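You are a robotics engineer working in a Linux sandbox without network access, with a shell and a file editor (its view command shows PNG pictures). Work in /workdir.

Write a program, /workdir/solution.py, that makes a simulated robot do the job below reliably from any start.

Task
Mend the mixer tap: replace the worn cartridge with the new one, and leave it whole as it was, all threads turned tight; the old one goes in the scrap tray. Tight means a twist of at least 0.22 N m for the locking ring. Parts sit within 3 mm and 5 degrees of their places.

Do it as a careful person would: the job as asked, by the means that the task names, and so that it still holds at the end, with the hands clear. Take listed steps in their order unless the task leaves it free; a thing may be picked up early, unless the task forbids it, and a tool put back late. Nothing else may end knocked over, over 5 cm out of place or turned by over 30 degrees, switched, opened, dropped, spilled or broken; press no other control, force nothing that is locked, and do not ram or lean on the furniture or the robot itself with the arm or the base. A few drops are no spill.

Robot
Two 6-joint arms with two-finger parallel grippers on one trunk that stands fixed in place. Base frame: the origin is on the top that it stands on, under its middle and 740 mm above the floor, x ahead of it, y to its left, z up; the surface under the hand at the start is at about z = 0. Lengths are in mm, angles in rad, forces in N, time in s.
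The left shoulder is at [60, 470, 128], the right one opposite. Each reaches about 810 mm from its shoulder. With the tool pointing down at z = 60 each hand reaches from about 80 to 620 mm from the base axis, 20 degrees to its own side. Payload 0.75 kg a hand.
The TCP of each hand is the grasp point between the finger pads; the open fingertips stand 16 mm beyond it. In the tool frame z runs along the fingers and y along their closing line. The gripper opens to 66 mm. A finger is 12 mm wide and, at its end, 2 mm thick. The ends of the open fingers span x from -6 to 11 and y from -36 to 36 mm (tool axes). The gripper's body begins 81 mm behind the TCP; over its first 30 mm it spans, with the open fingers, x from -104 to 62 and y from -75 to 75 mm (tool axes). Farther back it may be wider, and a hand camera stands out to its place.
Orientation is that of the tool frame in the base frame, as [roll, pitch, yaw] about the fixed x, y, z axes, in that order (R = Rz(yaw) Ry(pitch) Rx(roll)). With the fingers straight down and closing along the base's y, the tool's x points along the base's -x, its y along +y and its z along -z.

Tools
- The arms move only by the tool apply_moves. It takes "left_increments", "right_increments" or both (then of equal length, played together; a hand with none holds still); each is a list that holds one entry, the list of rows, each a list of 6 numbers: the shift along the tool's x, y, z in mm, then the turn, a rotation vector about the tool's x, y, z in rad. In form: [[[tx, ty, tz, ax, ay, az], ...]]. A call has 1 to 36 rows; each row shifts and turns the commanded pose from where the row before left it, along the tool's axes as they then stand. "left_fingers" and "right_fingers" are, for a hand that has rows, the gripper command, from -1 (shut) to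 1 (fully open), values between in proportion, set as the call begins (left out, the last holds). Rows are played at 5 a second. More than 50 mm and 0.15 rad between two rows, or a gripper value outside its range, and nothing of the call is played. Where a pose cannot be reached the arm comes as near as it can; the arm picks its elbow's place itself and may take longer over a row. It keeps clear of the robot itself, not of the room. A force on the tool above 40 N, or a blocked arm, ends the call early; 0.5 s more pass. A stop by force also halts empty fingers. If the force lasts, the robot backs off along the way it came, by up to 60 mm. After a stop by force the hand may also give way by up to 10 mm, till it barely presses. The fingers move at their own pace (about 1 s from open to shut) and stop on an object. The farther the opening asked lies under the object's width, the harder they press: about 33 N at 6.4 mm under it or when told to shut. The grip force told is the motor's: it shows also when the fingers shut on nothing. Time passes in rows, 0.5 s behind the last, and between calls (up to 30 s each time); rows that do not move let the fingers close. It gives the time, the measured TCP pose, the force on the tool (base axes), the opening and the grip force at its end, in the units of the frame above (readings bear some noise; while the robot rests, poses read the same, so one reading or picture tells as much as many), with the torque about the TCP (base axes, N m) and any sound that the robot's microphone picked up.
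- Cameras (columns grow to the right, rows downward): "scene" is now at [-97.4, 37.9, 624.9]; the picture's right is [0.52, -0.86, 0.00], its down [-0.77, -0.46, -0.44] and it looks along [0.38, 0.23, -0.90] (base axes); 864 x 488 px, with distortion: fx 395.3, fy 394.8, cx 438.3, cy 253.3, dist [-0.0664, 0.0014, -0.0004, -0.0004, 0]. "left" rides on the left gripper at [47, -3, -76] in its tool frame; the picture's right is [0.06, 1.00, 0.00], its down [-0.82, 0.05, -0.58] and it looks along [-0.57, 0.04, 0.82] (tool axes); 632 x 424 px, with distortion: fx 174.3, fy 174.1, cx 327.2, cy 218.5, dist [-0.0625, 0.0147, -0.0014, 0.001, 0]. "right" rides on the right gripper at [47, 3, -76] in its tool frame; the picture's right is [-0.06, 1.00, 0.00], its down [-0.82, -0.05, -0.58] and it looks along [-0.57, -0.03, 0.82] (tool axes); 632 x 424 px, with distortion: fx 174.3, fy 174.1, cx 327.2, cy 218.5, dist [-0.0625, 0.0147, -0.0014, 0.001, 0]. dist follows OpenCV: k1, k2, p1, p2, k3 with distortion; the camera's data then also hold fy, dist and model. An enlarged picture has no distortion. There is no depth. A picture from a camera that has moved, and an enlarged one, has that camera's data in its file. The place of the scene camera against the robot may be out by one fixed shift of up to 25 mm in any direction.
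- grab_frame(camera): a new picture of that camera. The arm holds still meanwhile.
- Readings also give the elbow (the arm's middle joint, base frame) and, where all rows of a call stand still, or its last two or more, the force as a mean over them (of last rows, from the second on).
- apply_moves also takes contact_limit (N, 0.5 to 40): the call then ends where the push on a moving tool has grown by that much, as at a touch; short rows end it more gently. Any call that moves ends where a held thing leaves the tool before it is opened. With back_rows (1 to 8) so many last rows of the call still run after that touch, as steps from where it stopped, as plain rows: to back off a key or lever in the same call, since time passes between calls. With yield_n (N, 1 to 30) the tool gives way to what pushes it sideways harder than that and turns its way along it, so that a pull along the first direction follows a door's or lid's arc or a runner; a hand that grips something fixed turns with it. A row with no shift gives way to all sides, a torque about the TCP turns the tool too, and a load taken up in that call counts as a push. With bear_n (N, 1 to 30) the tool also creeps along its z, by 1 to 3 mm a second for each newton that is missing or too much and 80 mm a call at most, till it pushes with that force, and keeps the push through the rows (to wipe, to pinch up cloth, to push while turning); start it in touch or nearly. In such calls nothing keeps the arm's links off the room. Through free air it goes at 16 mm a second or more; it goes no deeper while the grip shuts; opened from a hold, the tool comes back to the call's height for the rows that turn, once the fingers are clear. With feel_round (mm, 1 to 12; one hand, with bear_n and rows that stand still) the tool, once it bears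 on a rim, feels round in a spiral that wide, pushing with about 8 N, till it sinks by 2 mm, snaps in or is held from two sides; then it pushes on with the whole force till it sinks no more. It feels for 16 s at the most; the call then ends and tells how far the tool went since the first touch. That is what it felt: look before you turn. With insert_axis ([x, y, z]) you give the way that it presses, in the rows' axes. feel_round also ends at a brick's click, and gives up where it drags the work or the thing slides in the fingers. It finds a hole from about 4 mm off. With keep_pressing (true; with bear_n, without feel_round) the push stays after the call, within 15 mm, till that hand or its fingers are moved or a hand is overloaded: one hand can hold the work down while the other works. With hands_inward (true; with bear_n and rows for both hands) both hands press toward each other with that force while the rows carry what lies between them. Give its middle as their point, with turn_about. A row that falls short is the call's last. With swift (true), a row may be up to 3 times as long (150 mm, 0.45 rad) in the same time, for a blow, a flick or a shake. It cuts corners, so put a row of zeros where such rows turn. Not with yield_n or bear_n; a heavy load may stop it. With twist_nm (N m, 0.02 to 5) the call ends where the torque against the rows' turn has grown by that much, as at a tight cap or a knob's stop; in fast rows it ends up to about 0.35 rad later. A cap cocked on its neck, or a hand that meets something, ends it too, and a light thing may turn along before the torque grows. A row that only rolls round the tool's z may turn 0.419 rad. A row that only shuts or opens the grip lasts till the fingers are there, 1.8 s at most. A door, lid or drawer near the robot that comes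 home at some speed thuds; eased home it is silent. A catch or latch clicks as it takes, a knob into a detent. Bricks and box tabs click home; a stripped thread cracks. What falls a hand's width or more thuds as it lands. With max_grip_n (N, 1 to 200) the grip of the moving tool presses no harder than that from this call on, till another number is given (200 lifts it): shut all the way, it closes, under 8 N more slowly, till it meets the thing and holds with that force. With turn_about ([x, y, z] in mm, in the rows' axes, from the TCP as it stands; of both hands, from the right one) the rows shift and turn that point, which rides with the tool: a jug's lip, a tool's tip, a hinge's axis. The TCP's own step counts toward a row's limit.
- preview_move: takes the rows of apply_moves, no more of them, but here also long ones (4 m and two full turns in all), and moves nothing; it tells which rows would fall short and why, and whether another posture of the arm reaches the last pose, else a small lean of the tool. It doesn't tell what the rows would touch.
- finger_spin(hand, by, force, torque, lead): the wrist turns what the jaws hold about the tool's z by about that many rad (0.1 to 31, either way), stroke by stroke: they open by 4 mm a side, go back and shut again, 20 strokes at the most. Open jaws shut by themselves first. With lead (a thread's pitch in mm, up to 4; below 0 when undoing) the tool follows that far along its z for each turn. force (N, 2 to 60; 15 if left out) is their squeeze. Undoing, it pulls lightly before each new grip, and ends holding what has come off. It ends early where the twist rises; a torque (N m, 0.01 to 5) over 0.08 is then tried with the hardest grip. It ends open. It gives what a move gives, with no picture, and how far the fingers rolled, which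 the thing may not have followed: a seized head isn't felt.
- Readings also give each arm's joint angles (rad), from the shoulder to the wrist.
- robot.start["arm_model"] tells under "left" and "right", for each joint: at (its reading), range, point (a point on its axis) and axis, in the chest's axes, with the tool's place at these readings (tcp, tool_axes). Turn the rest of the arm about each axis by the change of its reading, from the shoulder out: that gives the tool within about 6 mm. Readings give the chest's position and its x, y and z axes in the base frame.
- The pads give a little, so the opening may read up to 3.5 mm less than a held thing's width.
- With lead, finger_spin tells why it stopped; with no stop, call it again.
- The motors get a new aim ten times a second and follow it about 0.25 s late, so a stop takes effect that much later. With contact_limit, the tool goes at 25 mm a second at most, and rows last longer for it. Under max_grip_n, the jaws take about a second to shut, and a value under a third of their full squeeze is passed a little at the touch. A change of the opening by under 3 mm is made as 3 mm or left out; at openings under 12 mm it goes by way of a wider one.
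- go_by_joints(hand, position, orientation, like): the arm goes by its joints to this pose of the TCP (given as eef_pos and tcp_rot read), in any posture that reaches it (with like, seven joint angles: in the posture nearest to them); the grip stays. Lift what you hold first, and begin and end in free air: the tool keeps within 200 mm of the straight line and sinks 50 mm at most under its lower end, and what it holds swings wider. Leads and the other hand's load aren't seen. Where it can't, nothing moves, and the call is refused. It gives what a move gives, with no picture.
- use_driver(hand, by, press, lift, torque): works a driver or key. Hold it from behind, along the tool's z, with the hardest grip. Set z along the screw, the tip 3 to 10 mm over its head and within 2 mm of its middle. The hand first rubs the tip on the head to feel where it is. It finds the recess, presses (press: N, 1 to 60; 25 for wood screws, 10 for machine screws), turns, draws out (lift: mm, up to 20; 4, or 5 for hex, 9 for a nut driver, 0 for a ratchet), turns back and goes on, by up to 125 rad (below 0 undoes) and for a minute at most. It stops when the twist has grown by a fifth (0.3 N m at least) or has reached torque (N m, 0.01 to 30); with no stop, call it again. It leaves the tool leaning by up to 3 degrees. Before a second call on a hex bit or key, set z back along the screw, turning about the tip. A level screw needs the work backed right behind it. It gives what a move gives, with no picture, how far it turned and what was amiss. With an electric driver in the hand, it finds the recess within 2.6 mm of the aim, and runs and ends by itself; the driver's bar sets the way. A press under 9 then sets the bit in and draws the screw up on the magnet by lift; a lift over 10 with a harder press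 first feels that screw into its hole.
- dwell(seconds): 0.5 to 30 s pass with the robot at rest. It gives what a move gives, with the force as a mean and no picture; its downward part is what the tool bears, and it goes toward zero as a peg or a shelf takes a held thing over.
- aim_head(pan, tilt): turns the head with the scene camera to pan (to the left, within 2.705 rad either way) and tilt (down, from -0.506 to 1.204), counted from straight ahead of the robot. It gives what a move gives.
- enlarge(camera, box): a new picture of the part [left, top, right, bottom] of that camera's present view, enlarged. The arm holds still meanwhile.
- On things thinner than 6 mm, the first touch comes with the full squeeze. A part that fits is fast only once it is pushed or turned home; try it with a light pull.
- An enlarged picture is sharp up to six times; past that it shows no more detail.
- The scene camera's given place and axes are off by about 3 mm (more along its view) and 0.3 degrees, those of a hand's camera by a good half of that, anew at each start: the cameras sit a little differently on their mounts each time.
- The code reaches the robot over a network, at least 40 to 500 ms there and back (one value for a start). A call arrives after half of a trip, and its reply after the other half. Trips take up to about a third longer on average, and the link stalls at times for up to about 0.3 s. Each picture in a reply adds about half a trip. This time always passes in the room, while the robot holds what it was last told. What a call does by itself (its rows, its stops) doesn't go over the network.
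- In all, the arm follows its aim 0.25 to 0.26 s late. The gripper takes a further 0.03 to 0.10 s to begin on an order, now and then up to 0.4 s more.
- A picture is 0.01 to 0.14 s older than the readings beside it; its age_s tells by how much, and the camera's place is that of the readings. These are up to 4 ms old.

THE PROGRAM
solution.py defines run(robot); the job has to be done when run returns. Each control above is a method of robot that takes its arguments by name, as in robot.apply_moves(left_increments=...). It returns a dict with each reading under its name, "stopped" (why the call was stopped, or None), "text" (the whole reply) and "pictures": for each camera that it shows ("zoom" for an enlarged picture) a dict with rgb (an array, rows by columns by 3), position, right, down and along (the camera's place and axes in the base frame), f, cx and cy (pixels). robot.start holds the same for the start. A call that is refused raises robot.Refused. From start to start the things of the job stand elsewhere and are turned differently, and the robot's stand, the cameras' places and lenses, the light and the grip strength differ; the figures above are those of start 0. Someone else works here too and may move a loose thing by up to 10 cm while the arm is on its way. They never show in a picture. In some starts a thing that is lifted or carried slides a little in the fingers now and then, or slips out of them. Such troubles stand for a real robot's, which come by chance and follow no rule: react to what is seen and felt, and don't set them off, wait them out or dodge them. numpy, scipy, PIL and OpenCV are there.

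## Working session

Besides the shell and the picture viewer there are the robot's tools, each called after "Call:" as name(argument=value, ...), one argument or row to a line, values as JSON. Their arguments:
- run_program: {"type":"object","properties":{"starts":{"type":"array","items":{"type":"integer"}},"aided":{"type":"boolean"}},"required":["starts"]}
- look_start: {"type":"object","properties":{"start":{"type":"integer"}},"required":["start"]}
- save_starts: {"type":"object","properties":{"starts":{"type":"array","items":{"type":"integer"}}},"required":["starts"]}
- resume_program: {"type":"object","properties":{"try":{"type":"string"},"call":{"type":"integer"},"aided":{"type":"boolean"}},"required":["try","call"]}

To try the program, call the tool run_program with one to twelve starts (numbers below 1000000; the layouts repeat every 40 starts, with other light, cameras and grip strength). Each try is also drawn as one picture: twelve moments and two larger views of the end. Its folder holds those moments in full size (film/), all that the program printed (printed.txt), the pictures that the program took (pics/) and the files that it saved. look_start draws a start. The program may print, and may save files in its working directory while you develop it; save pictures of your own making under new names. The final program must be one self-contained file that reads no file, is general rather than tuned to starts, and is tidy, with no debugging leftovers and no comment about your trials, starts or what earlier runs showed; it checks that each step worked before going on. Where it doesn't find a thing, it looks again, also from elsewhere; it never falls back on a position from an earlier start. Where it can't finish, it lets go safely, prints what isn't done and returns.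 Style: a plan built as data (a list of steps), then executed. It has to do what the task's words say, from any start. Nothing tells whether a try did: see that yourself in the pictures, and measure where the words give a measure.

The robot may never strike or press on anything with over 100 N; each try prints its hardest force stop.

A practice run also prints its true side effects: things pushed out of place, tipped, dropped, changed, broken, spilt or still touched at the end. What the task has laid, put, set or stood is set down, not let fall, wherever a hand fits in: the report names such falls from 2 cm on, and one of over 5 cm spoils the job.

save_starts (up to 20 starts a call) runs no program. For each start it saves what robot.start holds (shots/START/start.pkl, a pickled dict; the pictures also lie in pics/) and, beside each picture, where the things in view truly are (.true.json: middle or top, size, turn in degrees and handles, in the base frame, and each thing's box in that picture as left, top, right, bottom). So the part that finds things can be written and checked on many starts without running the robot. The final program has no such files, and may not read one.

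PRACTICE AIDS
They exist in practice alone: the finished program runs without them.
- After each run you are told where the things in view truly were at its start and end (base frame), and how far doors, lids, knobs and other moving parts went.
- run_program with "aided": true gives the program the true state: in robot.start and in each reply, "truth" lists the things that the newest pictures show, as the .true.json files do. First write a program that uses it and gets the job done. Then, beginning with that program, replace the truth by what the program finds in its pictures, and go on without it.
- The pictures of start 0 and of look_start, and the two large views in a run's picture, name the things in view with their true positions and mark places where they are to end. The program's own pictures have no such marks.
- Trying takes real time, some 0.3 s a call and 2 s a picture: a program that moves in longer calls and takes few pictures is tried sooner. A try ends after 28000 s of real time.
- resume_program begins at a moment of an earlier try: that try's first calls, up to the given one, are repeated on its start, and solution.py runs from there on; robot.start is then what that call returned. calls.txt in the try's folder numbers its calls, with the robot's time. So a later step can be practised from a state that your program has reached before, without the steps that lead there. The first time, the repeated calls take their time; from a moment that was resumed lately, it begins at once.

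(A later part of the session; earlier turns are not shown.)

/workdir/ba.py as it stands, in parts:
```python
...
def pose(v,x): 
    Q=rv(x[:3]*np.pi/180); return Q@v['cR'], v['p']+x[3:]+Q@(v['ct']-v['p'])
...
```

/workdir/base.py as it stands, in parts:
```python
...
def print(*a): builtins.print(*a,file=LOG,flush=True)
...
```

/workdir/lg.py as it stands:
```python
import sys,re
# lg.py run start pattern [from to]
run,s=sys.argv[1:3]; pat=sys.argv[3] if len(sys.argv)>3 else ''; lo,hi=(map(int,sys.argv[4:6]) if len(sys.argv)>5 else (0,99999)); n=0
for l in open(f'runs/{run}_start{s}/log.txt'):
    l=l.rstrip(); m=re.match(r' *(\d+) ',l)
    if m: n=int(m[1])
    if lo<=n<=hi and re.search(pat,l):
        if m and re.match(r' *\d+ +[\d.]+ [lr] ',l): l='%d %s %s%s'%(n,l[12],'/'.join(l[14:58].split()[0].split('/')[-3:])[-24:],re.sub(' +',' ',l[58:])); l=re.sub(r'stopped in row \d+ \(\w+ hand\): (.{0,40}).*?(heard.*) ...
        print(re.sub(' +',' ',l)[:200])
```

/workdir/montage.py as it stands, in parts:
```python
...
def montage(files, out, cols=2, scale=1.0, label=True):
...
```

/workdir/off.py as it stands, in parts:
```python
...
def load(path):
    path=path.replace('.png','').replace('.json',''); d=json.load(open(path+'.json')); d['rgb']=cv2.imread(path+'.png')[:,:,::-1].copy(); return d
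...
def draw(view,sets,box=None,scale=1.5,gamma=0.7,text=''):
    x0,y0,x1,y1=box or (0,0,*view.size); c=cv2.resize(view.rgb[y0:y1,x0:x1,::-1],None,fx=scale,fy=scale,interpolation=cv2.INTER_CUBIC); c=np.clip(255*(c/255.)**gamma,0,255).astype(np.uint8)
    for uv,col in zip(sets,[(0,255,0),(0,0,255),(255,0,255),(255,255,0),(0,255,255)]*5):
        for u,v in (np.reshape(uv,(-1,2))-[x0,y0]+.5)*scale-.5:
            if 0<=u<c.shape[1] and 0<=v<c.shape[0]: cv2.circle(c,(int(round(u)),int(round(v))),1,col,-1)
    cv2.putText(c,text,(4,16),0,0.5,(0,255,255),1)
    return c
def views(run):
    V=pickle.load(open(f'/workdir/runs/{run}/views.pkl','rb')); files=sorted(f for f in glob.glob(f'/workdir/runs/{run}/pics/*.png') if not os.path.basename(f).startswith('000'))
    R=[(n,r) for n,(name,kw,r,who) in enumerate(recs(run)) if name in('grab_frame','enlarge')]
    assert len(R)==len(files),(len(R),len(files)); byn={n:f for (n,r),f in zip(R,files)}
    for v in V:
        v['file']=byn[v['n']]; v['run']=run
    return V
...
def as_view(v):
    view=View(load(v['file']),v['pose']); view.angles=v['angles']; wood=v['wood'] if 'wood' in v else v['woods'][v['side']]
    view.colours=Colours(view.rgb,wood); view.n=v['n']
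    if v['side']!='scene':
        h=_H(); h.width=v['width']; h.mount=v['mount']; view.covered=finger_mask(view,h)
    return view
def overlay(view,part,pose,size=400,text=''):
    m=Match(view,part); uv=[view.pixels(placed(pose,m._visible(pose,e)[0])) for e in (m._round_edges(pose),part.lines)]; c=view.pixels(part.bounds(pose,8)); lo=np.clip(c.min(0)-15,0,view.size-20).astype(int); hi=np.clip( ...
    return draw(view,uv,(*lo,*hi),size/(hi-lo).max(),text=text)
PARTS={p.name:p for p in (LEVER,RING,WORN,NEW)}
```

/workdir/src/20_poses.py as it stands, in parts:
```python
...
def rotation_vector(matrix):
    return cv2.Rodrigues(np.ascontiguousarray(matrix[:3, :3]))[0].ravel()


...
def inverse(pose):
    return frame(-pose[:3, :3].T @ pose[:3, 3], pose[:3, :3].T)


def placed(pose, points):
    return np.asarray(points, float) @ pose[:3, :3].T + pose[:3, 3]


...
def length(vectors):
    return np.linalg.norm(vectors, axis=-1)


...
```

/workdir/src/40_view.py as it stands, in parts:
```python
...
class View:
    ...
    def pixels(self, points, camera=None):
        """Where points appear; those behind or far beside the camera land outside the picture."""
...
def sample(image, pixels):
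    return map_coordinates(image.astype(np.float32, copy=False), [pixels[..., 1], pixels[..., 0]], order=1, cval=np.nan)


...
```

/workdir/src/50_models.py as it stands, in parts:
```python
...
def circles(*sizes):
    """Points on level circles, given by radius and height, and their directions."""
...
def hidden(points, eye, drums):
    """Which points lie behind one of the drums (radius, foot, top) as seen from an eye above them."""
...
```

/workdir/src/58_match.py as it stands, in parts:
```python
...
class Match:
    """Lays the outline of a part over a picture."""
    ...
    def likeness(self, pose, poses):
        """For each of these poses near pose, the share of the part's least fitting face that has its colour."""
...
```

```bash
cd /workdir && cat > an23.py <<'E'
from off import *
ims=[]
for run,ns in (('018_start6',[16,23,112]),('018_start0',None)):
    V={v['n']:v for v in views(run)}; M=pickle.load(open(f'runs/{run}/matches.pkl','rb'))
    for m in M:
        if m['pose'] is None and m['share']>0.6 and (ns is None or m['n'] in ns):
            view=as_view(V[m['n']]); part=PARTS[m['part']]; mm=Match(view,part); got=[]
            mm.accepted=lambda fits: got.append(max(fits,key=lambda f:f[1])) 
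            getattr(mm,m['kind'])(*m['args']); pose=got[0][0]
            sh=[]
            for col,sz in part.faces.items():
                p2=copy.copy(part); p2.faces={col:sz}; sh.append(Match(view,p2).likeness(pose,pose[None])[0])
            print(run,m['n'],m['who'],got[0][1],sh,pose[:3,3])
            ims.append(overlay(view,part,pose,330,text=f'{run[4:]} {m["n"]}'))
            c=view.colours; v2=copy.copy(view); v2.rgb=(np.dstack([c.brass,c.grey,c.blue])*255).astype(np.uint8); ims.append(overlay(v2,part,pose,330))
montage(ims,'v/a.png',4) if ims else None
E
cat montage.py | head -20; python3 an23.py
```

```text
import sys, cv2, numpy as np
def montage(files, out, cols=2, scale=1.0, label=True):
    ims=[]
    for f in files:
        im=cv2.imread(f) if isinstance(f,str) else f
        if scale!=1: im=cv2.resize(im,None,fx=scale,fy=scale,interpolation=cv2.INTER_AREA if scale<1 else cv2.INTER_CUBIC)
        if label and isinstance(f,str): cv2.putText(im,f[-38:],(4,14),cv2.FONT_HERSHEY_SIMPLEX,0.45,(0,255,255),1)
        ims.append(im)
    H=max(i.shape[0] for i in ims); W=max(i.shape[1] for i in ims)
    rows=(len(ims)+cols-1)//cols
    M=np.zeros((rows*H,cols*W,3),np.uint8)
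    for k,im in enumerate(ims):
        r,c=divmod(k,cols); M[r*H:r*H+im.shape[0],c*W:c*W+im.shape[1]]=im
    cv2.imwrite(out,M)
if __name__=='__main__':
    montage(sys.argv[4:], sys.argv[1], int(sys.argv[2]), float(sys.argv[3]))
018_start6 16 find_new/spot 0.8 [np.float64(0.9), np.float64(0.2916666666666667)] [165.82 193.82   1.  ]
018_start6 23 find_new/search/spot 0.8075221238938053 [np.float64(0.8181818181818182), np.float64(0.25)] [165.87 193.89   0.49]
018_start6 112 find_new/search/spot 0.8307349665924276 [np.float64(0.8181818181818182), np.float64(0.16666666666666666)] [165.08 192.35   0.65]
018_start0 199 fit_new/bring_over/pick/check_hold 0.9539473684210527 [np.float64(0.0), np.float64(1.0)] [417.59 220.62 113.31]
018_start0 200 fit_new/bring_over/pick/check_hold 0.9311475409836065 [np.float64(0.0), np.float64(1.0)] [417.55 220.81 113.58]
```

View /workdir/v/a.png

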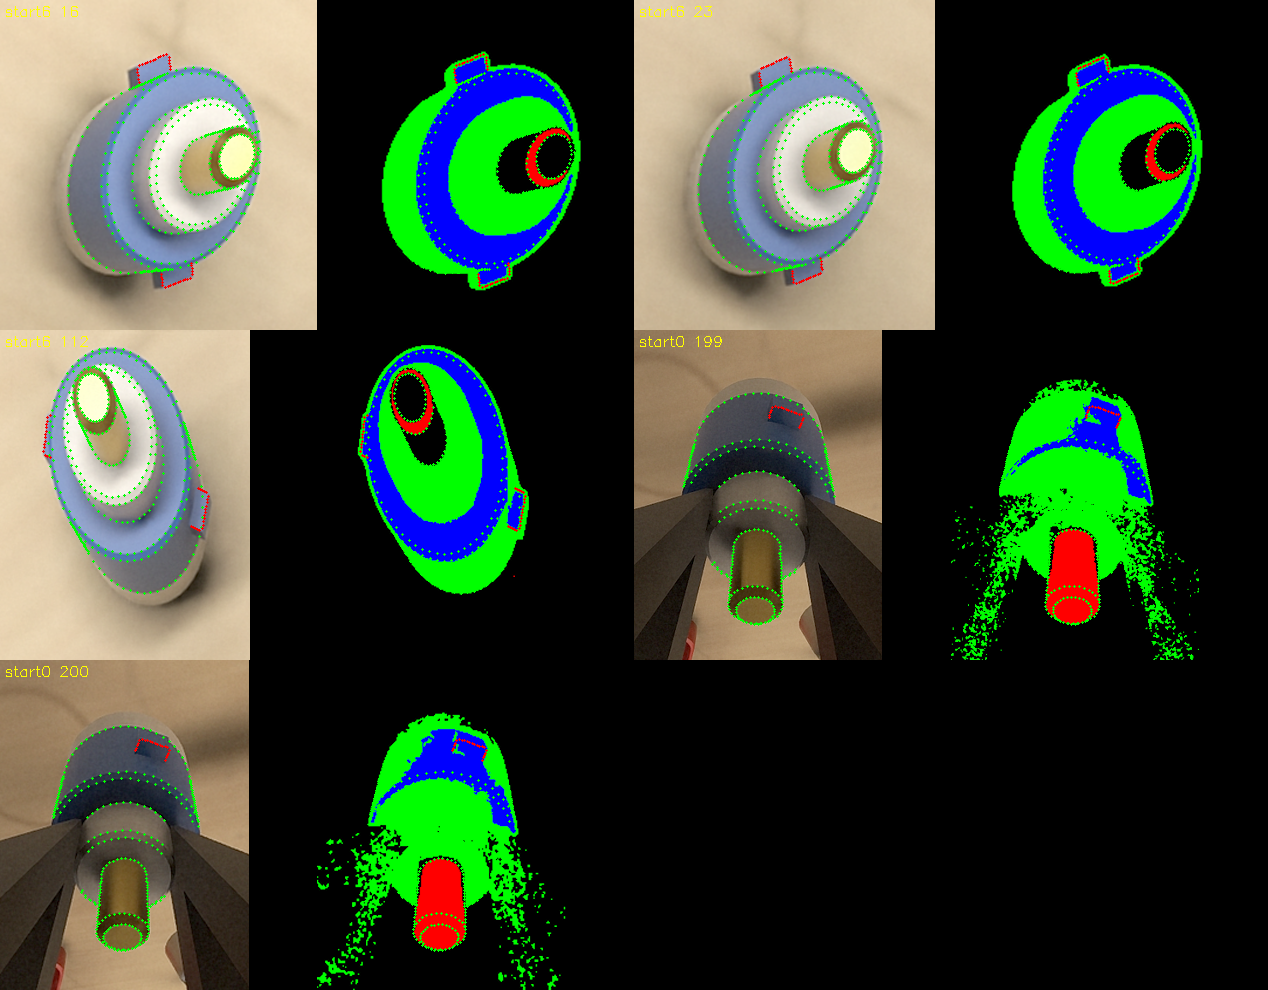

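```bash
cd /workdir && cat > an24.py <<'E'
from off import *
V=[v for v in views('018_start3') if 'calibrate' in v['who']]
ims=[]
for v in V[2:8]:
    view=as_view(v); ims.append(draw(view,[],scale=0.66,text=str(v['n'])))
montage(ims,'v/a.png',3)
import collections
S=collections.defaultdict(list)
for s in range(12):
    run=f'018_start{s}'; V={v['n']:v for v in views(run)}; M=pickle.load(open(f'runs/{run}/matches.pkl','rb'))
    for m in M:
        if m['pose'] is not None and 'cartridge' in m['part'] and m['kind']=='standing':
            view=as_view(V[m['n']]); part=PARTS[m['part']]; pose=m['pose']; eye=(inverse(pose)@view.pose)[:3,3]
            p=circles((14,38))[0]; p=p[~hidden(p,eye,part.drums[1:])]; px=view.pixels(placed(pose,p)); ok=sample(view.covered,px)==0
            c=view.colours; S[m['part']].append((np.nanmedian(sample(c.redness+c.yellowness,px[ok])),np.nanmedian(sample(c.light,px[ok])),m['share'],s,m['n']))
for k,a in S.items():
    a=np.array(a); print(k,len(a),np.percentile(a[:,:3],[0,10,50,90,100],axis=0).T)
E
python3 an24.py; python3 lg.py 018 3 '' 0 20 | cut -c1-150
```

```text
new cartridge 51 [[-1.42 -1.37 -1.24 -1.02 -0.87]
 [-1.31 -0.89 -0.69 -0.48 -0.09]
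 [ 0.73  0.77  0.82  0.87  0.89]]
worn cartridge 18 [[-0.04 -0.02  0.01  0.04  0.04]
 [-1.17 -1.13 -0.94 -0.73 -0.64]
 [ 0.59  0.71  0.78  0.8   0.81]]
 2 picture scene find_tap/aim
 3 picture scene find_tap
 4 picture scene find_tap/find_tray
TRAY scene True (array([169.26, 285.85]), 90)
5 l calibrate/travel/follow p 1.7 -0.2 263.1 tilt 5.6 q6-0.00 F 2.8 -2.6 3.9 tw 0.08 w 66.1
 6 picture left calibrate/look
 7 picture left calibrate
 8 picture left calibrate
9 l calibrate/travel/follow p 10.9 30.2 235.7 tilt 0.3 q6-2.10 F 9.8-17.3 10.3 tw-0.03 w 66.1
 10 picture left calibrate
11 l calibrate/travel/follow p -26.1 30.1 244.9 tilt 4.0 q6 0.03 F -2.9 8.1 -1.6 tw 0.06 w 66.1
 12 picture left calibrate
13 l calibrate/travel/follow p -12.2 2.8 246.1 tilt 4.4 q6 2.06 F -4.8 7.5 -0.9 tw 0.07 w 66.1
 14 picture left calibrate
CAL dq [-0.63 0.73 3.43 -0.67 -1.85] mount [-1.63 1.72 2. ] [0.43 0.07 0.04] lift 3.8 tap [312.33 14.33] 88.1 agree [116. 91. 4. 130. 0.16 0.21 1.74 0
15 l calibrate/travel/follow p -7.4 21.5 257.0 tilt 2.3 q6 1.00 F -3.2 7.0 -3.2 tw-0.08 w 66.1
 16 picture left calibrate
CAL dq [-0.66 0.72 3.38 -0.58 -1.55] mount [-1.73 1.61 0.65] [0.4 0.09 0.06] lift 2.1 tap [312.33 14.87] 88.4 agree [116. 91. 7. 123. 104. 0.25 0.21 1
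17 l calibrate/travel/follow p -9.1 29.6 243.7 tilt 1.0 q6-0.98 F 13.5-22.8 9.5 tw-0.04 w 66.1
 18 picture left calibrate
CAL dq [-0.55 0.64 3.37 -0.61 -1.57] mount [-1.63 1.51 1.43] [0.39 0.1 0.06] lift 3.3 tap [312.57 14.38] 88.4 agree [117. 90. 2. 118. 104. 120. 0.15 0
 18 TROUBLE calibrate: the pictures of the tap do not agree
19 l calibrate/travel/follow p -2.6 -0.7 247.2 tilt 2.6 q6-0.01 F 3.9 -7.4 -0.9 tw-0.02 w 66.1
 20 picture left calibrate
```

View /workdir/v/a.png

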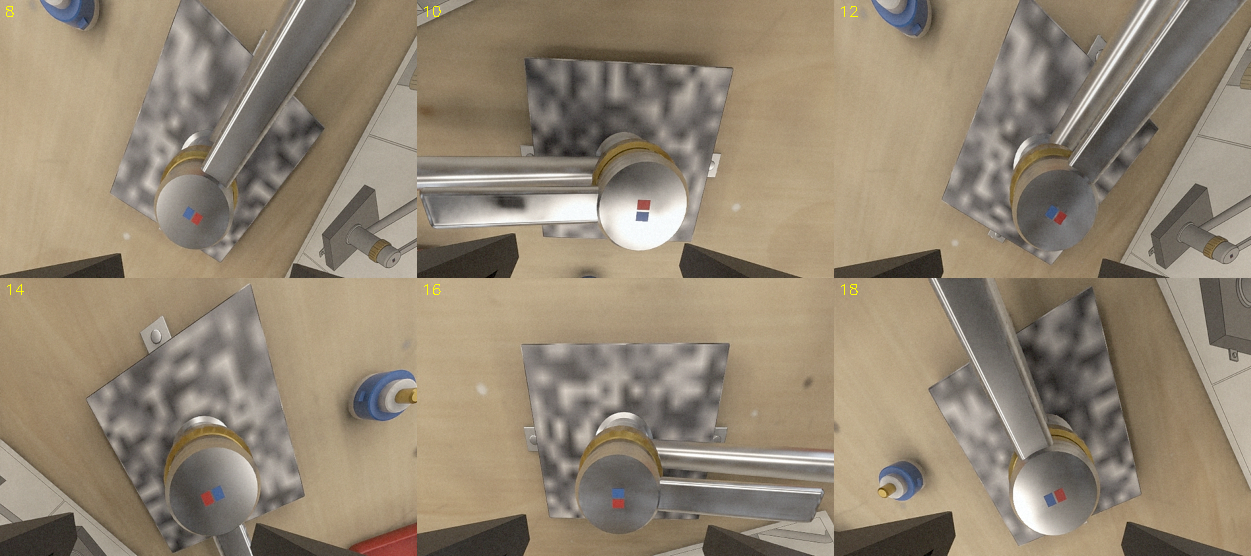

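```bash
cd /workdir && grep -l "left the tool" runs/*/calls.txt runs/*/log.txt 2>/dev/null | head; grep -h "left the tool" runs/*/log.txt | cut -c1-170; python3 lg.py 018 10 '' 375 400 | cut -c1-150; head -5 runs/018_start10/calls.txt | cut -c1-200;  python3 lg.py 018 0 'MATCH.*hold' | cut -c1-190
```

```text
runs/009_start1/log.txt
runs/014_start10/log.txt
runs/016_start2/log.txt
runs/016_start4/log.txt
runs/018_start10/log.txt
lift     70.2 p [131.8 135.7 183.2] err [ 1.12  0.89 -7.68] q6 2.61 lag [  4.6 -24.4   2.   -1.3 -12.9  11.4] F [ 1.8 -3.4  3.1] T [0.28 0.09 0.01] w 8.5 30.0 stopped in 
  36   57.7 l remove_lever/draw_out/move/follow            p   -1.9   -0.1  213.3 tilt 0.3 q6 2.80 F  3.6 -7.7   5.1 tw 0.04 wu  -0 w  0.0 stopped in row 13 (left hand): 
 313  527.5 l fit_ring/screw_down/roll                     p   16.4  -34.3  148.6 tilt 2.2 q6-1.95 F  3.9 -5.4   2.7 tw 0.05 wu  -0 w  0.0 stopped in row 4 (left hand): t
 335  509.4 l fit_ring/screw_down/roll                     p    6.4  -37.2  144.5 tilt 2.3 q6-1.93 F -0.1  1.3  -1.4 tw 0.02 wu  -0 w  0.0 stopped in row 4 (left hand): t
 387  513.0 l fit_lever/bring_over/carry/travel/follow     p   59.1  189.6   62.3 tilt 0.2 q6-0.44 F  0.1 -5.0   2.4 tw-0.08 w  0.0 stopped in row 1 (left hand): the held
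 387        TROUBLE fit_lever/bring_over/carry/travel: the left arm was stopped on its way (stopped in row 1 (left hand): the held thing left the tool; the commanded pose
375 l pick/settle/nudge p 59.8 190.7 18.7 tilt 0.3 q6-0.42 F 0.4 2.6 -8.9 tw-0.06 w 65.9
376 l pick/settle/nudge p 59.0 188.1 19.9 tilt 0.2 q6-0.43 F 0.6 2.0 -6.4 tw 0.08 w 65.9
377 l pick/settle/nudge p 59.1 188.5 21.0 tilt 0.2 q6-0.43 F -0.5 -3.4 -7.9 tw-0.07 w 65.9
378 l pick/settle/nudge p 59.6 189.1 21.5 tilt 0.3 q6-0.42 F 0.0 -4.6 -6.7 tw-0.04 w 65.9
379 l pick/settle/nudge p 60.2 191.0 20.3 tilt 0.3 q6-0.43 F -0.1 -4.5 5.7 tw 0.02 w 65.9
380 l pick/settle/nudge p 59.3 190.4 20.1 tilt 0.4 q6-0.45 F -0.2 0.0 5.2 tw 0.04 w 65.9
381 l pick/close_on/fingers p 59.1 189.9 19.2 tilt 0.4 q6-0.45 F -0.5 -2.6 7.2 tw-0.05 w 43.0
382 l pick/move/follow p 59.0 190.3 25.1 tilt 0.4 q6-0.44 F -0.5 2.8 -10.7 tw-0.04 w 43.0
383 l pick/move/follow p 58.7 189.7 56.5 tilt 0.1 q6-0.43 F -0.3 2.8 -8.9 tw-0.00 w 41.8
 384 picture left fit_lever/bring_over/pick/check_hold
 384 MATCH fit_lever/bring_over/pick/check_hold lever share 0.23 none (0.3 s)
 385 picture left fit_lever/bring_over/pick/check_hold
 385 MATCH fit_lever/bring_over/pick/check_hold lever share 0.34 none (0.3 s)
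387 l carry/travel/follow p 59.1 189.6 62.3 tilt 0.2 q6-0.44 F 0.1 -5.0 2.4 tw-0.08 w 0.0 STOP the held thing left the tool; the comman 
 387 TROUBLE fit_lever/bring_over/carry/travel: the left arm was stopped on its way (stopped in row 1 (left hand): the held thing left the tool; the c
388 l free_hands/press p 56.3 189.4 62.6 tilt 0.8 q6-0.44 F 0.7 6.0 -5.3 tw 0.06 w 0.0
389 l free_hands/fingers p 55.4 189.2 62.7 tilt 1.1 q6-0.44 F 0.4 5.3 -5.2 tw 0.02 w 19.9
390 l free_hands/move/follow p 53.7 188.0 214.0 tilt 2.2 q6-0.44 F 0.8 1.2 -8.0 tw-0.01 w 19.9
391 l bring_over/pick/fingers p 53.3 187.9 214.9 tilt 2.5 q6-0.44 F -0.2 0.0 -7.2 tw 0.01 w 63.6
393 l search/travel/follow p 53.3 186.8 215.6 tilt 1.3 q6 1.56 F 1.2 -2.0 5.3 tw 0.02 w 63.6
 394 picture left fit_lever/bring_over/pick/search/spot
 395 picture left fit_lever/bring_over/pick/search/spot
 395 MATCH fit_lever/bring_over/pick/search/spot lever share 0.94 at [ 43.4 184.3 2.5] off [-0.6 -0.3 2.5] turn [ 0.1 0.1 70.8] (0.1 s)
397 l pick/travel/follow p 38.9 185.6 214.9 tilt 1.3 q6-0.29 F 1.6 6.9 -4.0 tw-0.07 w 63.6
398 l pick/move/follow p 38.2 182.6 81.7 tilt 1.1 q6-0.30 F -0.7 -2.0 5.4 tw-0.12 w 63.6
 399 picture left fit_lever/bring_over/pick
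 399 MATCH fit_lever/bring_over/pick lever share 1.00 at [ 44.6 184.5 0. ] off [ 0.6 -1.1 -2.5] turn [ 0. -0. 0.1] (0.2 s)
400 l pick/settle/nudge p 43.2 183.9 71.3 tilt 0.4 q6-0.29 F -0.6 -2.3 5.8 tw-0.07 w 63.6
1 1.3 s aim_head
2 1.5 s grab_frame
3 2.4 s enlarge
4 2.9 s grab_frame
5 7.4 s apply_moves
 40 MATCH pull_off/lift_off/check_hold lever share 1.00 at [326.1 19.7 186.7] off [-1.4 -0.6 -0.6] turn [-0.4 1.1 -0.7] held [-0.5 -0.3 20.8] (0.2 s)
 43 MATCH put_part_aside/put_aside/set_down/carry/check_hold lever share 1.00 at [160.3 129.8 30.1] off [-0.5 -0.5 -0.9] turn [0. 0.2 0.5] held [-1. 0.3 21.6] (0.2 s)
 107 MATCH unscrew_ring/lift_off/check_hold locking ring share 0.89 at [324.2 15.5 186.1] off [-6. 0. -3.5] turn [-0. 3.4 -0. ] held [ 0.3 -0.2 23.1] (0.4 s)
 111 MATCH put_part_aside/put_aside/set_down/carry/check_hold locking ring share 0.88 at [ 42.2 216.3 29. ] off [ 0.2 0. -0.7] turn [ 0.1 0.1 -0. ] held [ 0.1 -0.1 23.7] (0.4 s)
 140 MATCH pull_off/lift_off/check_hold worn cartridge share 0.87 at [326.5 18.3 154. ] off [-2. -0.2 0.6] turn [-0. 0.2 -0. ] held [-1.5 -0.2 56.7] (0.6 s)
 143 MATCH scrap_worn/carry/check_hold worn cartridge share 0.89 at [218.8 403.1 162.2] off [-0.2 -0. -0.4] turn [-0.1 0.1 -0.1] held [-1.7 -0.2 57.1] (0.6 s)
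 147 MATCH scrap_worn/set_down/carry/check_hold worn cartridge share 0.90 at [219.8 399.1 33.9] off [-0.1 -0.5 0.2] turn [-0.1 0.1 -0. ] held [-1.8 0.3 57. ] (0.5 s)
 199 MATCH fit_new/bring_over/pick/check_hold new cartridge share 0.95 none (0.6 s)
 200 MATCH fit_new/bring_over/pick/check_hold new cartridge share 0.93 none (0.6 s)
 203 MATCH fit_new/bring_over/carry/check_hold new cartridge share 0.94 at [325.8 21.8 154.4] off [-0. -0.9 -0.1] turn [-0.5 -0.1 -0.1] held [ 8.4 -0.1 57.6] (0.6 s)
```

```bash
cd /workdir && python3 - <<'E'
from off import *
# slides: change of held between successive in-hand fits
for s in range(12):
    run=f'018_start{s}'; M=pickle.load(open(f'runs/{run}/matches.pkl','rb'))
    for m in M:
        if m['kind']=='in_fingers' and m['pose'] is not None:
            tool,held=m['args']; d=inverse(tool@held)@m['pose']; t=np.degrees(rotation_vector(d))
            if length(d[:3,3])>3 or length(t)>3: print(s,m['n'],m['who'][-50:],m['part'],d[:3,3],t,'share %.2f'%m['share'],(inverse(tool)@m['pose'])[:3,3])
E
```

```text
0 107 unscrew_ring/lift_off/check_hold locking ring [-5.97  0.   -3.55] [-0.04  3.4  -0.01] share 0.89 [ 0.29 -0.15 23.09]
2 124 unscrew_ring/lift_off/check_hold locking ring [2.26 2.33 0.97] [-2.6   6.25 -0.14] share 0.92 [ 0.31  0.52 18.62]
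3 140 unscrew_ring/lift_off/check_hold locking ring [-4.46 -2.92 -2.66] [-1.22  3.23 -0.06] share 0.89 [ 0.64 -0.39 22.21]
4 144 unscrew_ring/lift_off/check_hold locking ring [-6.89 -0.08  0.16] [ 0.01  3.18 -0.05] share 0.91 [ 0.27  0.59 19.37]
5 117 unscrew_ring/lift_off/check_hold locking ring [-3.55  1.92 -1.67] [-0.89  6.33 -0.06] share 0.89 [ 0.8   0.65 21.32]
6 267 unscrew_ring/lift_off/check_hold locking ring [-1.29 -3.53 -1.47] [-3.34  6.38 -0.2 ] share 0.87 [-1.5  -0.45 20.99]
7 124 unscrew_ring/lift_off/check_hold locking ring [-7.17  0.19 -2.74] [-0.65  3.91 -0.06] share 0.91 [-0.25  0.43 22.24]
8 131 unscrew_ring/lift_off/check_hold locking ring [-5.67 -0.93 -0.71] [-0.71  2.9  -0.05] share 0.91 [-0.69  0.45 20.19]
9 132 unscrew_ring/lift_off/check_hold locking ring [-7.19 -1.28  1.57] [-0.09  3.88 -0.02] share 0.88 [ 1.22  0.06 17.99]
9 168 pull_off/lift_off/check_hold worn cartridge [-3.07 -0.64  0.76] [-0.13  0.61  0.13] share 0.82 [-2.48  0.85 56.71]
10 57 pull_off/lift_off/check_hold lever [ -0.75  -0.9  -11.74] [ 0.07  3.27 -1.45] share 0.99 [ 0.53  0.47 32.99]
10 218 fit_new/bring_over/carry/check_hold new cartridge [ 0.33  0.64 -1.08] [ 0.24 -0.05  4.02] share 0.95 [18.95  0.59 53.11]
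11 121 unscrew_ring/lift_off/check_hold locking ring [-3.51 -2.77  0.88] [-2.86  3.62 -0.06] share 0.92 [ 0.05 -0.01 18.66]
```

```bash
cd /workdir && python3 lg.py 018 6 '' 225 267 | cut -c1-150;  python3 lg.py 018 3 '' 44 62 | cut -c1-150
```

```text
225 l unscrew_ring/roll p -0.6 -0.7 151.3 tilt 0.4 q6 2.66 F 3.9 -7.3 -8.2 tw 0.04 w 51.5
226 l unscrew_ring/press p -0.6 -0.7 151.3 tilt 0.3 q6 2.67 F -9.9 18.9 -26.0 tw-0.06 w 51.5
227 l unscrew_ring/press p -0.6 -0.6 151.4 tilt 0.3 q6 2.67 F-11.7 18.9 -26.7 tw-0.01 w 51.5
228 l ring/take_new_hold/press p -0.5 -0.7 151.4 tilt 0.3 q6 2.67 F 1.9 -3.4 -1.9 tw 0.02 w 51.5
229 l ng/take_new_hold/fingers p -0.8 -0.4 151.6 tilt 0.5 q6 2.67 F -0.0 0.2 -3.1 tw-0.03 w 66.0
230 l _ring/take_new_hold/roll p -0.6 -1.0 152.4 tilt 0.3 q6-2.68 F -3.7 6.9 -5.5 tw 0.02 w 66.0
231 l ke_new_hold/settle/nudge p 0.1 -0.5 152.6 tilt 0.3 q6-2.72 F 12.4-21.4 4.8 tw 0.01 w 66.0
232 l ke_new_hold/settle/nudge p -0.0 0.1 147.9 tilt 0.1 q6-2.71 F -4.9 8.3 -1.3 tw 0.03 w 66.0
233 l ke_new_hold/settle/nudge p 0.1 0.9 147.8 tilt 0.5 q6-2.70 F -9.4 16.6 -5.8 tw 0.02 w 66.0
234 l ke_new_hold/settle/nudge p -1.9 -0.9 151.9 tilt 0.3 q6-2.70 F -1.8 1.1 -7.0 tw 0.00 w 66.0
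235 l ke_new_hold/settle/nudge p -0.2 -0.1 155.8 tilt 0.3 q6-2.70 F 3.6 -7.3 -2.6 tw-0.06 w 66.0
236 l ke_new_hold/settle/nudge p 1.7 -0.1 147.4 tilt 0.3 q6-2.70 F 4.8 -6.9 4.7 tw 0.03 w 66.0
237 l ke_new_hold/settle/nudge p 0.1 0.2 150.9 tilt 0.2 q6-2.70 F-10.4 18.9 -6.7 tw 0.03 w 66.0
238 l ew_hold/close_on/fingers p 0.0 0.3 150.9 tilt 0.2 q6-2.70 F -4.2 5.2 1.5 tw-0.04 w 52.7
239 l unscrew_ring/roll p -1.6 -0.2 151.5 tilt 0.3 q6-0.91 F 0.8 -0.7 -15.5 tw 0.08 w 52.7
240 l unscrew_ring/roll p -1.0 -1.7 152.5 tilt 0.3 q6 0.88 F -4.2 10.5 -18.0 tw 0.03 w 52.7
241 l unscrew_ring/roll p -0.3 -0.9 154.8 tilt 0.2 q6 2.66 F-11.9 20.5 -18.5 tw-0.08 w 52.7
242 l unscrew_ring/press p -1.0 -0.8 156.2 tilt 0.3 q6 2.67 F -9.3 14.8 -20.6 tw-0.09 w 51.8
243 l unscrew_ring/press p -1.2 -0.6 157.6 tilt 0.3 q6 2.67 F 2.1 -4.1 -10.7 tw 0.01 w 51.5
244 l ring/take_new_hold/press p -1.1 -0.7 157.6 tilt 0.3 q6 2.67 F -8.3 14.6 -12.2 tw 0.03 w 51.5
245 l ng/take_new_hold/fingers p -1.3 -1.3 158.3 tilt 0.4 q6 2.67 F -6.0 11.6 -7.3 tw 0.05 w 65.4
246 l _ring/take_new_hold/roll p -2.1 -1.1 160.2 tilt 0.7 q6-2.70 F -6.2 9.8 -6.2 tw-0.03 w 65.4
247 l ke_new_hold/settle/nudge p 0.2 0.6 154.3 tilt 0.1 q6-2.70 F 11.5-21.9 5.1 tw-0.04 w 65.4
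248 l ke_new_hold/settle/nudge p -0.4 0.6 152.0 tilt 0.3 q6-2.70 F 1.7 -3.6 5.7 tw-0.02 w 65.4
249 l ew_hold/close_on/fingers p -0.2 -0.4 150.4 tilt 0.0 q6-2.71 F -3.9 7.9 1.1 tw 0.06 w 52.7
250 l unscrew_ring/roll p -1.4 -0.3 151.5 tilt 0.5 q6-0.92 F -7.0 13.3 -18.4 tw 0.00 w 52.7
251 l unscrew_ring/roll p -1.0 -1.4 154.9 tilt 0.4 q6 0.86 F -6.5 12.3 -15.9 tw 0.09 w 51.5
252 l unscrew_ring/roll p -0.2 -0.9 155.7 tilt 0.1 q6 2.65 F -1.5 6.0 -14.3 tw 0.07 w 51.5
253 l unscrew_ring/press p -0.3 -0.9 155.7 tilt 0.1 q6 2.65 F-12.7 22.1 -28.6 tw-0.04 w 51.5
254 l unscrew_ring/press p 0.1 -0.7 156.4 tilt 0.1 q6 2.65 F 4.6 -6.2 4.0 tw 0.01 w 51.5 STOP the force on the tool passed its limit a 
255 l ring/take_new_hold/press p 0.1 -0.7 156.3 tilt 0.1 q6 2.65 F 3.6-11.2 -1.0 tw 0.03 w 51.5
256 l ng/take_new_hold/fingers p 1.7 -4.5 156.0 tilt 0.2 q6 2.65 F 6.8-14.6 2.6 tw-0.01 w 66.0
257 l _ring/take_new_hold/roll p 1.6 -4.9 156.4 tilt 0.4 q6-2.69 F 3.9 -7.8 0.6 tw-0.02 w 66.0
258 l ke_new_hold/settle/nudge p 0.8 -1.0 148.5 tilt 0.0 q6-2.71 F 11.8-20.7 4.8 tw-0.04 w 66.0
259 l ke_new_hold/settle/nudge p 0.2 0.1 152.6 tilt 0.1 q6-2.70 F -2.7 5.2 -7.3 tw 0.02 w 66.0
260 l ew_hold/close_on/fingers p 0.0 0.1 154.0 tilt 0.1 q6-2.70 F -1.8 4.9 -4.5 tw 0.06 w 52.7
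261 l unscrew_ring/roll p -0.4 -0.7 155.2 tilt 0.3 q6-0.92 F 3.9 -7.7 -5.1 tw 0.00 w 51.8
262 l unscrew_ring/roll p -0.0 0.1 166.2 tilt 1.5 q6 0.88 F 4.1 -9.1 -1.4 tw-0.03 w 51.5
263 l unscrew_ring/roll p -0.4 -1.0 179.6 tilt 3.2 q6 2.66 F 0.6 -2.1 -5.6 tw-0.00 w 51.5
264 l unscrew_ring/press p -1.0 -1.3 192.1 tilt 4.8 q6 2.67 F -0.8 0.4 -7.1 tw-0.01 w 51.5
265 l unscrew_ring/press p -0.8 -1.9 205.7 tilt 6.5 q6 2.67 F -1.1 -0.1 -7.1 tw-0.02 w 51.5
266 l lift_off/move/follow p -1.3 -2.2 209.0 tilt 7.0 q6 2.67 F -5.3 7.6 -6.5 tw-0.02 w 51.5
 267 picture left unscrew_ring/lift_off/check_hold
 267 MATCH unscrew_ring/lift_off/check_hold locking ring share 0.87 at [316.8 12.2 188.1] off [-1.3 -3.5 -1.5] turn [-3.3 6.4 -0.2] held [-1.5 -0.4 21
44 l grip_on_tap/lower/nudge p -0.1 -0.1 182.7 tilt 0.2 q6-0.50 F 4.6 -6.3 7.0 tw 0.04 w 66.1
45 l grip_on_tap/lower/nudge p -0.5 0.8 179.6 tilt 0.1 q6-0.50 F 14.1-24.9 7.6 tw-0.03 w 66.1
46 l grip_on_tap/lower/nudge p -0.3 0.4 176.8 tilt 0.5 q6-0.51 F 12.7-25.1 7.3 tw-0.04 w 66.1
47 l grip_on_tap/lower/nudge p 0.7 0.2 175.2 tilt 0.1 q6-0.51 F -7.3 14.6 -4.5 tw 0.02 w 66.1
48 l grip_on_tap/lower/nudge p -0.5 -0.7 173.3 tilt 0.1 q6-0.51 F-12.2 20.3 -8.0 tw-0.00 w 66.1
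49 l grip_on_tap/settle/nudge p -0.8 -0.6 173.2 tilt 0.1 q6-0.51 F -8.6 15.3 -4.9 tw-0.02 w 66.1
50 l grip_on_tap/settle/nudge p 0.7 0.3 173.0 tilt 0.6 q6-0.51 F 10.6-20.7 3.7 tw-0.04 w 66.1
51 l grip_on_tap/settle/nudge p 0.8 0.8 174.5 tilt 0.3 q6-0.51 F 7.2-13.0 0.6 tw-0.01 w 66.1
52 l grip_on_tap/settle/nudge p 0.1 -0.3 174.8 tilt 0.1 q6-0.51 F 6.9-11.8 1.9 tw 0.04 w 66.1
53 l _on_tap/close_on/fingers p -1.0 0.6 175.1 tilt 0.4 q6-0.51 F 8.5-14.1 1.4 tw 0.16 w 42.9
54 l pull_off/press p -1.0 0.5 175.1 tilt 0.4 q6-0.51 F 6.8-12.2 7.6 tw 0.02 w 42.9 STOP the force on the tool passed its limit a 
55 l lift_off/move/follow p -1.9 0.1 179.6 tilt 0.6 q6-0.51 F 4.4 -7.8 5.9 tw 0.01 w 42.9 STOP the force on the tool passed its limit a heard: pop
 55 TROUBLE pull_off/lift_off: the lever did not come along
56 l free_hands/move/follow p -3.2 0.0 216.6 tilt 0.3 q6-0.51 F-13.0 23.1 -12.6 tw-0.05 w 42.9
 57 picture scene free_hands/put_aside/parking
58 l carry/travel/follow p 318.5 329.3 50.8 tilt 1.1 q6-2.42 F 1.8 -0.2 4.2 tw-0.08 w 42.9
 59 picture left free_hands/put_aside/set_down/carry/check_hold
 59 MATCH free_hands/put_aside/set_down/carry/check_hold lever share 0.99 at [318.7 328.8 28.3] off [-0.8 0.3 -1.8] turn [-0.3 1.1 0.6] held [ 0.3 0.2
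60 l set_down/move/follow p 319.1 328.4 34.9 tilt 0.9 q6-2.41 F 2.1 -0.7 6.2 tw 0.00 w 42.9
61 l set_down/settle/nudge p 318.5 330.2 32.8 tilt 0.8 q6-2.40 F 2.6 -1.8 4.6 tw-0.01 w 42.9
62 l set_down/lower/nudge p 319.5 330.0 30.4 tilt 0.9 q6-2.40 F -9.8 5.8 0.7 tw-0.04 w 42.9
```

View /workdir/runs/014_start10/film.png

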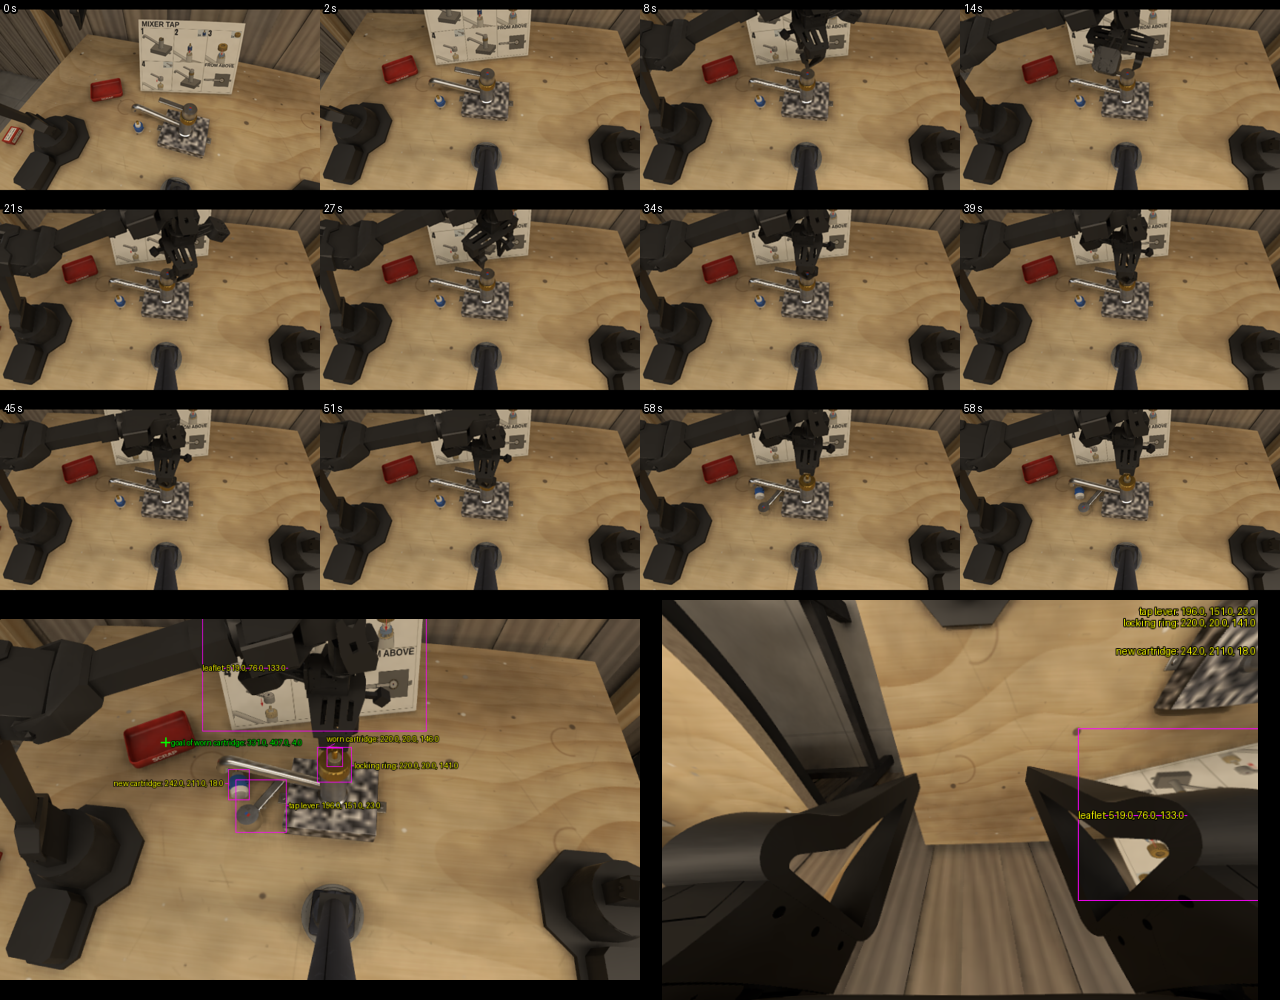

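```bash
cd /workdir && python3 lg.py 018 9 '' 260 300 | grep -v picture| cut -c1-150;  python3 lg.py 018 9 'set_down' 135 150 | cut -c1-150; python3 - <<'E'
from off import *
V={v['n']:v for v in views('018_start10')}
ims=[draw(as_view(V[n]),[],scale=0.66,text=str(n)) for n in (57,384,385,394)]
V={v['n']:v for v in views('018_start9')}
ims+=[draw(as_view(V[n]),[],scale=0.66,text=str(n)) for n in V if 258<n<270][-2:]
montage(ims,'v/a.png',3)
E
```

```text
260 l search/travel/follow p -41.4 153.0 212.2 tilt 0.6 q6-1.19 F -0.8 -1.5 6.3 tw 0.00 w 65.5
 262 MATCH fit_ring/bring_over/pick/search/spot locking ring share 0.86 at [-36.3 151.5 -0.4] off [-0.9 0.6 -0.4] turn [0.3 0.6 0. ] (0.2 s)
264 l pick/travel/follow p -42.0 153.5 210.2 tilt 0.9 q6-1.18 F -1.7 -5.2 2.6 tw 0.01 w 65.5
265 l pick/move/follow p -36.6 154.5 54.2 tilt 1.0 q6-1.18 F -1.6 -1.8 6.5 tw-0.02 w 65.5
 266 MATCH fit_ring/bring_over/pick locking ring share 0.78 at [-39.5 149.3 -0.3] off [3.8 1. 0.1] turn [0.2 0.1 0. ] (0.2 s)
267 l pick/settle/nudge p -39.5 151.5 49.2 tilt 1.0 q6-1.18 F 4.0 10.3 0.9 tw 0.08 w 65.5
268 l pick/settle/nudge p -40.8 149.4 49.5 tilt 0.8 q6-1.17 F 4.4 10.2 0.5 tw-0.03 w 65.5
269 l pick/lower/nudge p -39.8 149.3 46.1 tilt 0.6 q6-1.19 F -1.1 -2.3 6.0 tw 0.05 w 65.5
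270 l pick/lower/nudge p -39.5 150.3 40.1 tilt 0.9 q6-1.17 F 1.1 1.8 4.1 tw-0.02 w 65.5
271 l pick/lower/nudge p -39.6 149.7 35.3 tilt 0.8 q6-1.17 F -1.1 -2.4 6.4 tw-0.04 w 65.5
272 l pick/lower/nudge p -39.8 148.8 30.4 tilt 0.4 q6-1.19 F -0.9 -2.9 6.3 tw 0.03 w 65.5
273 l pick/lower/nudge p -39.5 149.2 26.5 tilt 0.8 q6-1.18 F -0.2 -2.5 5.3 tw-0.04 w 65.5
274 l pick/lower/nudge p -40.7 149.5 22.3 tilt 0.6 q6-1.19 F -1.2 -2.1 6.1 tw 0.01 w 65.5
275 l pick/lower/nudge p -40.5 149.9 20.7 tilt 0.6 q6-1.18 F -1.2 -1.2 19.7 tw 0.10 w 65.0
 275 TROUBLE fit_ring/bring_over/pick: the fingers met something at the locking ring
276 l free_hands/press p -40.4 149.7 20.7 tilt 0.7 q6-1.18 F -1.3 -6.3 5.7 tw-0.04 w 65.5
277 l free_hands/fingers p -40.4 149.5 20.8 tilt 0.7 q6-1.18 F -1.5 -7.8 5.5 tw-0.03 w 65.8
278 l free_hands/move/follow p -44.5 150.5 210.5 tilt 0.9 q6-1.18 F 0.5 -0.4 -8.4 tw-0.03 w 65.5
279 l bring_over/pick/fingers p -44.3 150.5 211.4 tilt 0.9 q6-1.18 F 0.3 -0.3 -8.1 tw-0.01 w 65.5
281 l search/travel/follow p -45.4 151.0 215.4 tilt 0.9 q6-1.18 F -0.8 -2.5 7.1 tw-0.00 w 65.5
 283 MATCH fit_ring/bring_over/pick/search/spot locking ring share 0.87 at [-36.4 151.3 0.2] off [-0.4 0.6 0.2] turn [0.1 0.2 0. ] (0.2 s)
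285 l pick/travel/follow p -44.0 152.5 211.7 tilt 0.9 q6-1.18 F -1.6 -1.8 -2.4 tw 0.01 w 65.5
286 l pick/move/follow p -36.6 151.9 58.4 tilt 0.9 q6-1.18 F -2.1 -2.1 5.2 tw-0.05 w 65.5
 287 MATCH fit_ring/bring_over/pick locking ring share 0.79 at [-39.4 149.2 -0.2] off [ 3.6 1. -0.3] turn [-0. -0.2 -0. ] (0.2 s)
288 l pick/settle/nudge p -37.6 149.7 50.0 tilt 1.1 q6-1.18 F 0.2 -2.3 5.4 tw-0.05 w 65.5
289 l pick/settle/nudge p -40.0 150.3 48.6 tilt 1.1 q6-1.17 F 4.2 11.5 -0.8 tw-0.01 w 65.5
290 l pick/settle/nudge p -41.1 149.8 50.9 tilt 1.3 q6-1.16 F 0.3 -2.0 -6.4 tw-0.01 w 65.5
291 l pick/lower/nudge p -41.2 150.2 47.9 tilt 1.3 q6-1.17 F 0.0 -2.7 6.5 tw 0.01 w 65.5
292 l pick/lower/nudge p -41.0 149.5 44.3 tilt 1.1 q6-1.17 F -0.9 -1.9 6.1 tw 0.06 w 65.5
293 l pick/lower/nudge p -39.5 150.4 38.1 tilt 1.1 q6-1.17 F 0.0 1.2 4.4 tw 0.06 w 65.5
294 l pick/lower/nudge p -39.4 148.0 34.8 tilt 0.9 q6-1.18 F -2.0 -1.7 5.3 tw-0.02 w 65.5
295 l pick/lower/nudge p -38.9 148.9 31.1 tilt 0.9 q6-1.17 F 1.2 -2.8 6.9 tw-0.03 w 65.5
296 l pick/lower/nudge p -40.0 149.5 26.0 tilt 1.3 q6-1.16 F -0.1 -3.1 6.5 tw-0.03 w 65.5
297 l pick/lower/nudge p -39.1 149.7 21.2 tilt 1.1 q6-1.18 F -1.7 -2.0 5.3 tw 0.02 w 65.5
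298 l pick/lower/nudge p -39.6 149.1 20.5 tilt 1.2 q6-1.17 F 1.3 -4.0 16.7 tw-0.06 w 64.8
 298 TROUBLE fit_ring/bring_over/pick: the fingers met something at the locking ring
299 l free_hands/press p -39.4 148.7 20.6 tilt 1.2 q6-1.17 F -0.5 -0.5 2.8 tw-0.00 w 65.8
300 l free_hands/fingers p -39.4 148.6 20.7 tilt 1.3 q6-1.17 F 0.3 -0.4 2.3 tw 0.02 w 65.8
136 l carry/travel/follow p -39.4 153.7 48.9 tilt 1.2 q6-1.23 F -2.1 -2.6 5.9 tw 0.03 w 52.8
 137 picture left put_part_aside/put_aside/set_down/carry/check_hold
 137 MATCH put_part_aside/put_aside/set_down/carry/check_hold locking ring share 0.89 at [-38.6 153.2 29.9] off [ 0.3 0.6 -1. ] turn [ 0.1 -0.1 0. ] h
138 l set_down/move/follow p -38.4 151.0 31.0 tilt 1.3 q6-1.23 F -1.4 -2.7 4.8 tw-0.03 w 52.8
139 l set_down/settle/nudge p -40.4 150.3 30.7 tilt 1.8 q6-1.24 F -0.9 -0.9 4.2 tw 0.05 w 52.8
140 l set_down/lower/nudge p -39.0 150.6 29.4 tilt 1.5 q6-1.23 F 1.3 -3.0 4.6 tw-0.04 w 52.8
141 l set_down/lower/nudge p -40.7 151.4 26.2 tilt 1.3 q6-1.23 F 2.3 3.9 2.3 tw 0.02 w 52.8
142 l set_down/lower/nudge p -39.0 153.5 22.6 tilt 1.2 q6-1.22 F -1.3 -1.6 5.0 tw 0.07 w 52.8
143 l set_down/lower/nudge p -39.5 152.1 21.0 tilt 1.4 q6-1.23 F 1.9 12.8 6.4 tw-0.02 w 52.8
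144 l set_down/lower/nudge p -40.0 150.5 20.9 tilt 1.5 q6-1.23 F 6.2 12.5 9.0 tw-0.03 w 52.8
145 l set_down/lower/nudge p -40.4 150.2 20.9 tilt 1.6 q6-1.24 F 7.6 18.2 16.5 tw 0.08 w 52.8
146 l put_aside/set_down/press p -40.5 150.0 20.8 tilt 1.6 q6-1.24 F -0.5 0.8 3.3 tw 0.04 w 52.8
147 l set_down/let_go/fingers p -40.7 149.1 20.9 tilt 1.7 q6-1.24 F -1.5 -3.3 1.9 tw 0.03 w 65.5
148 l let_go/move/follow p -40.0 149.7 51.4 tilt 1.6 q6-1.24 F 0.0 1.6 -9.1 tw 0.06 w 65.8
```

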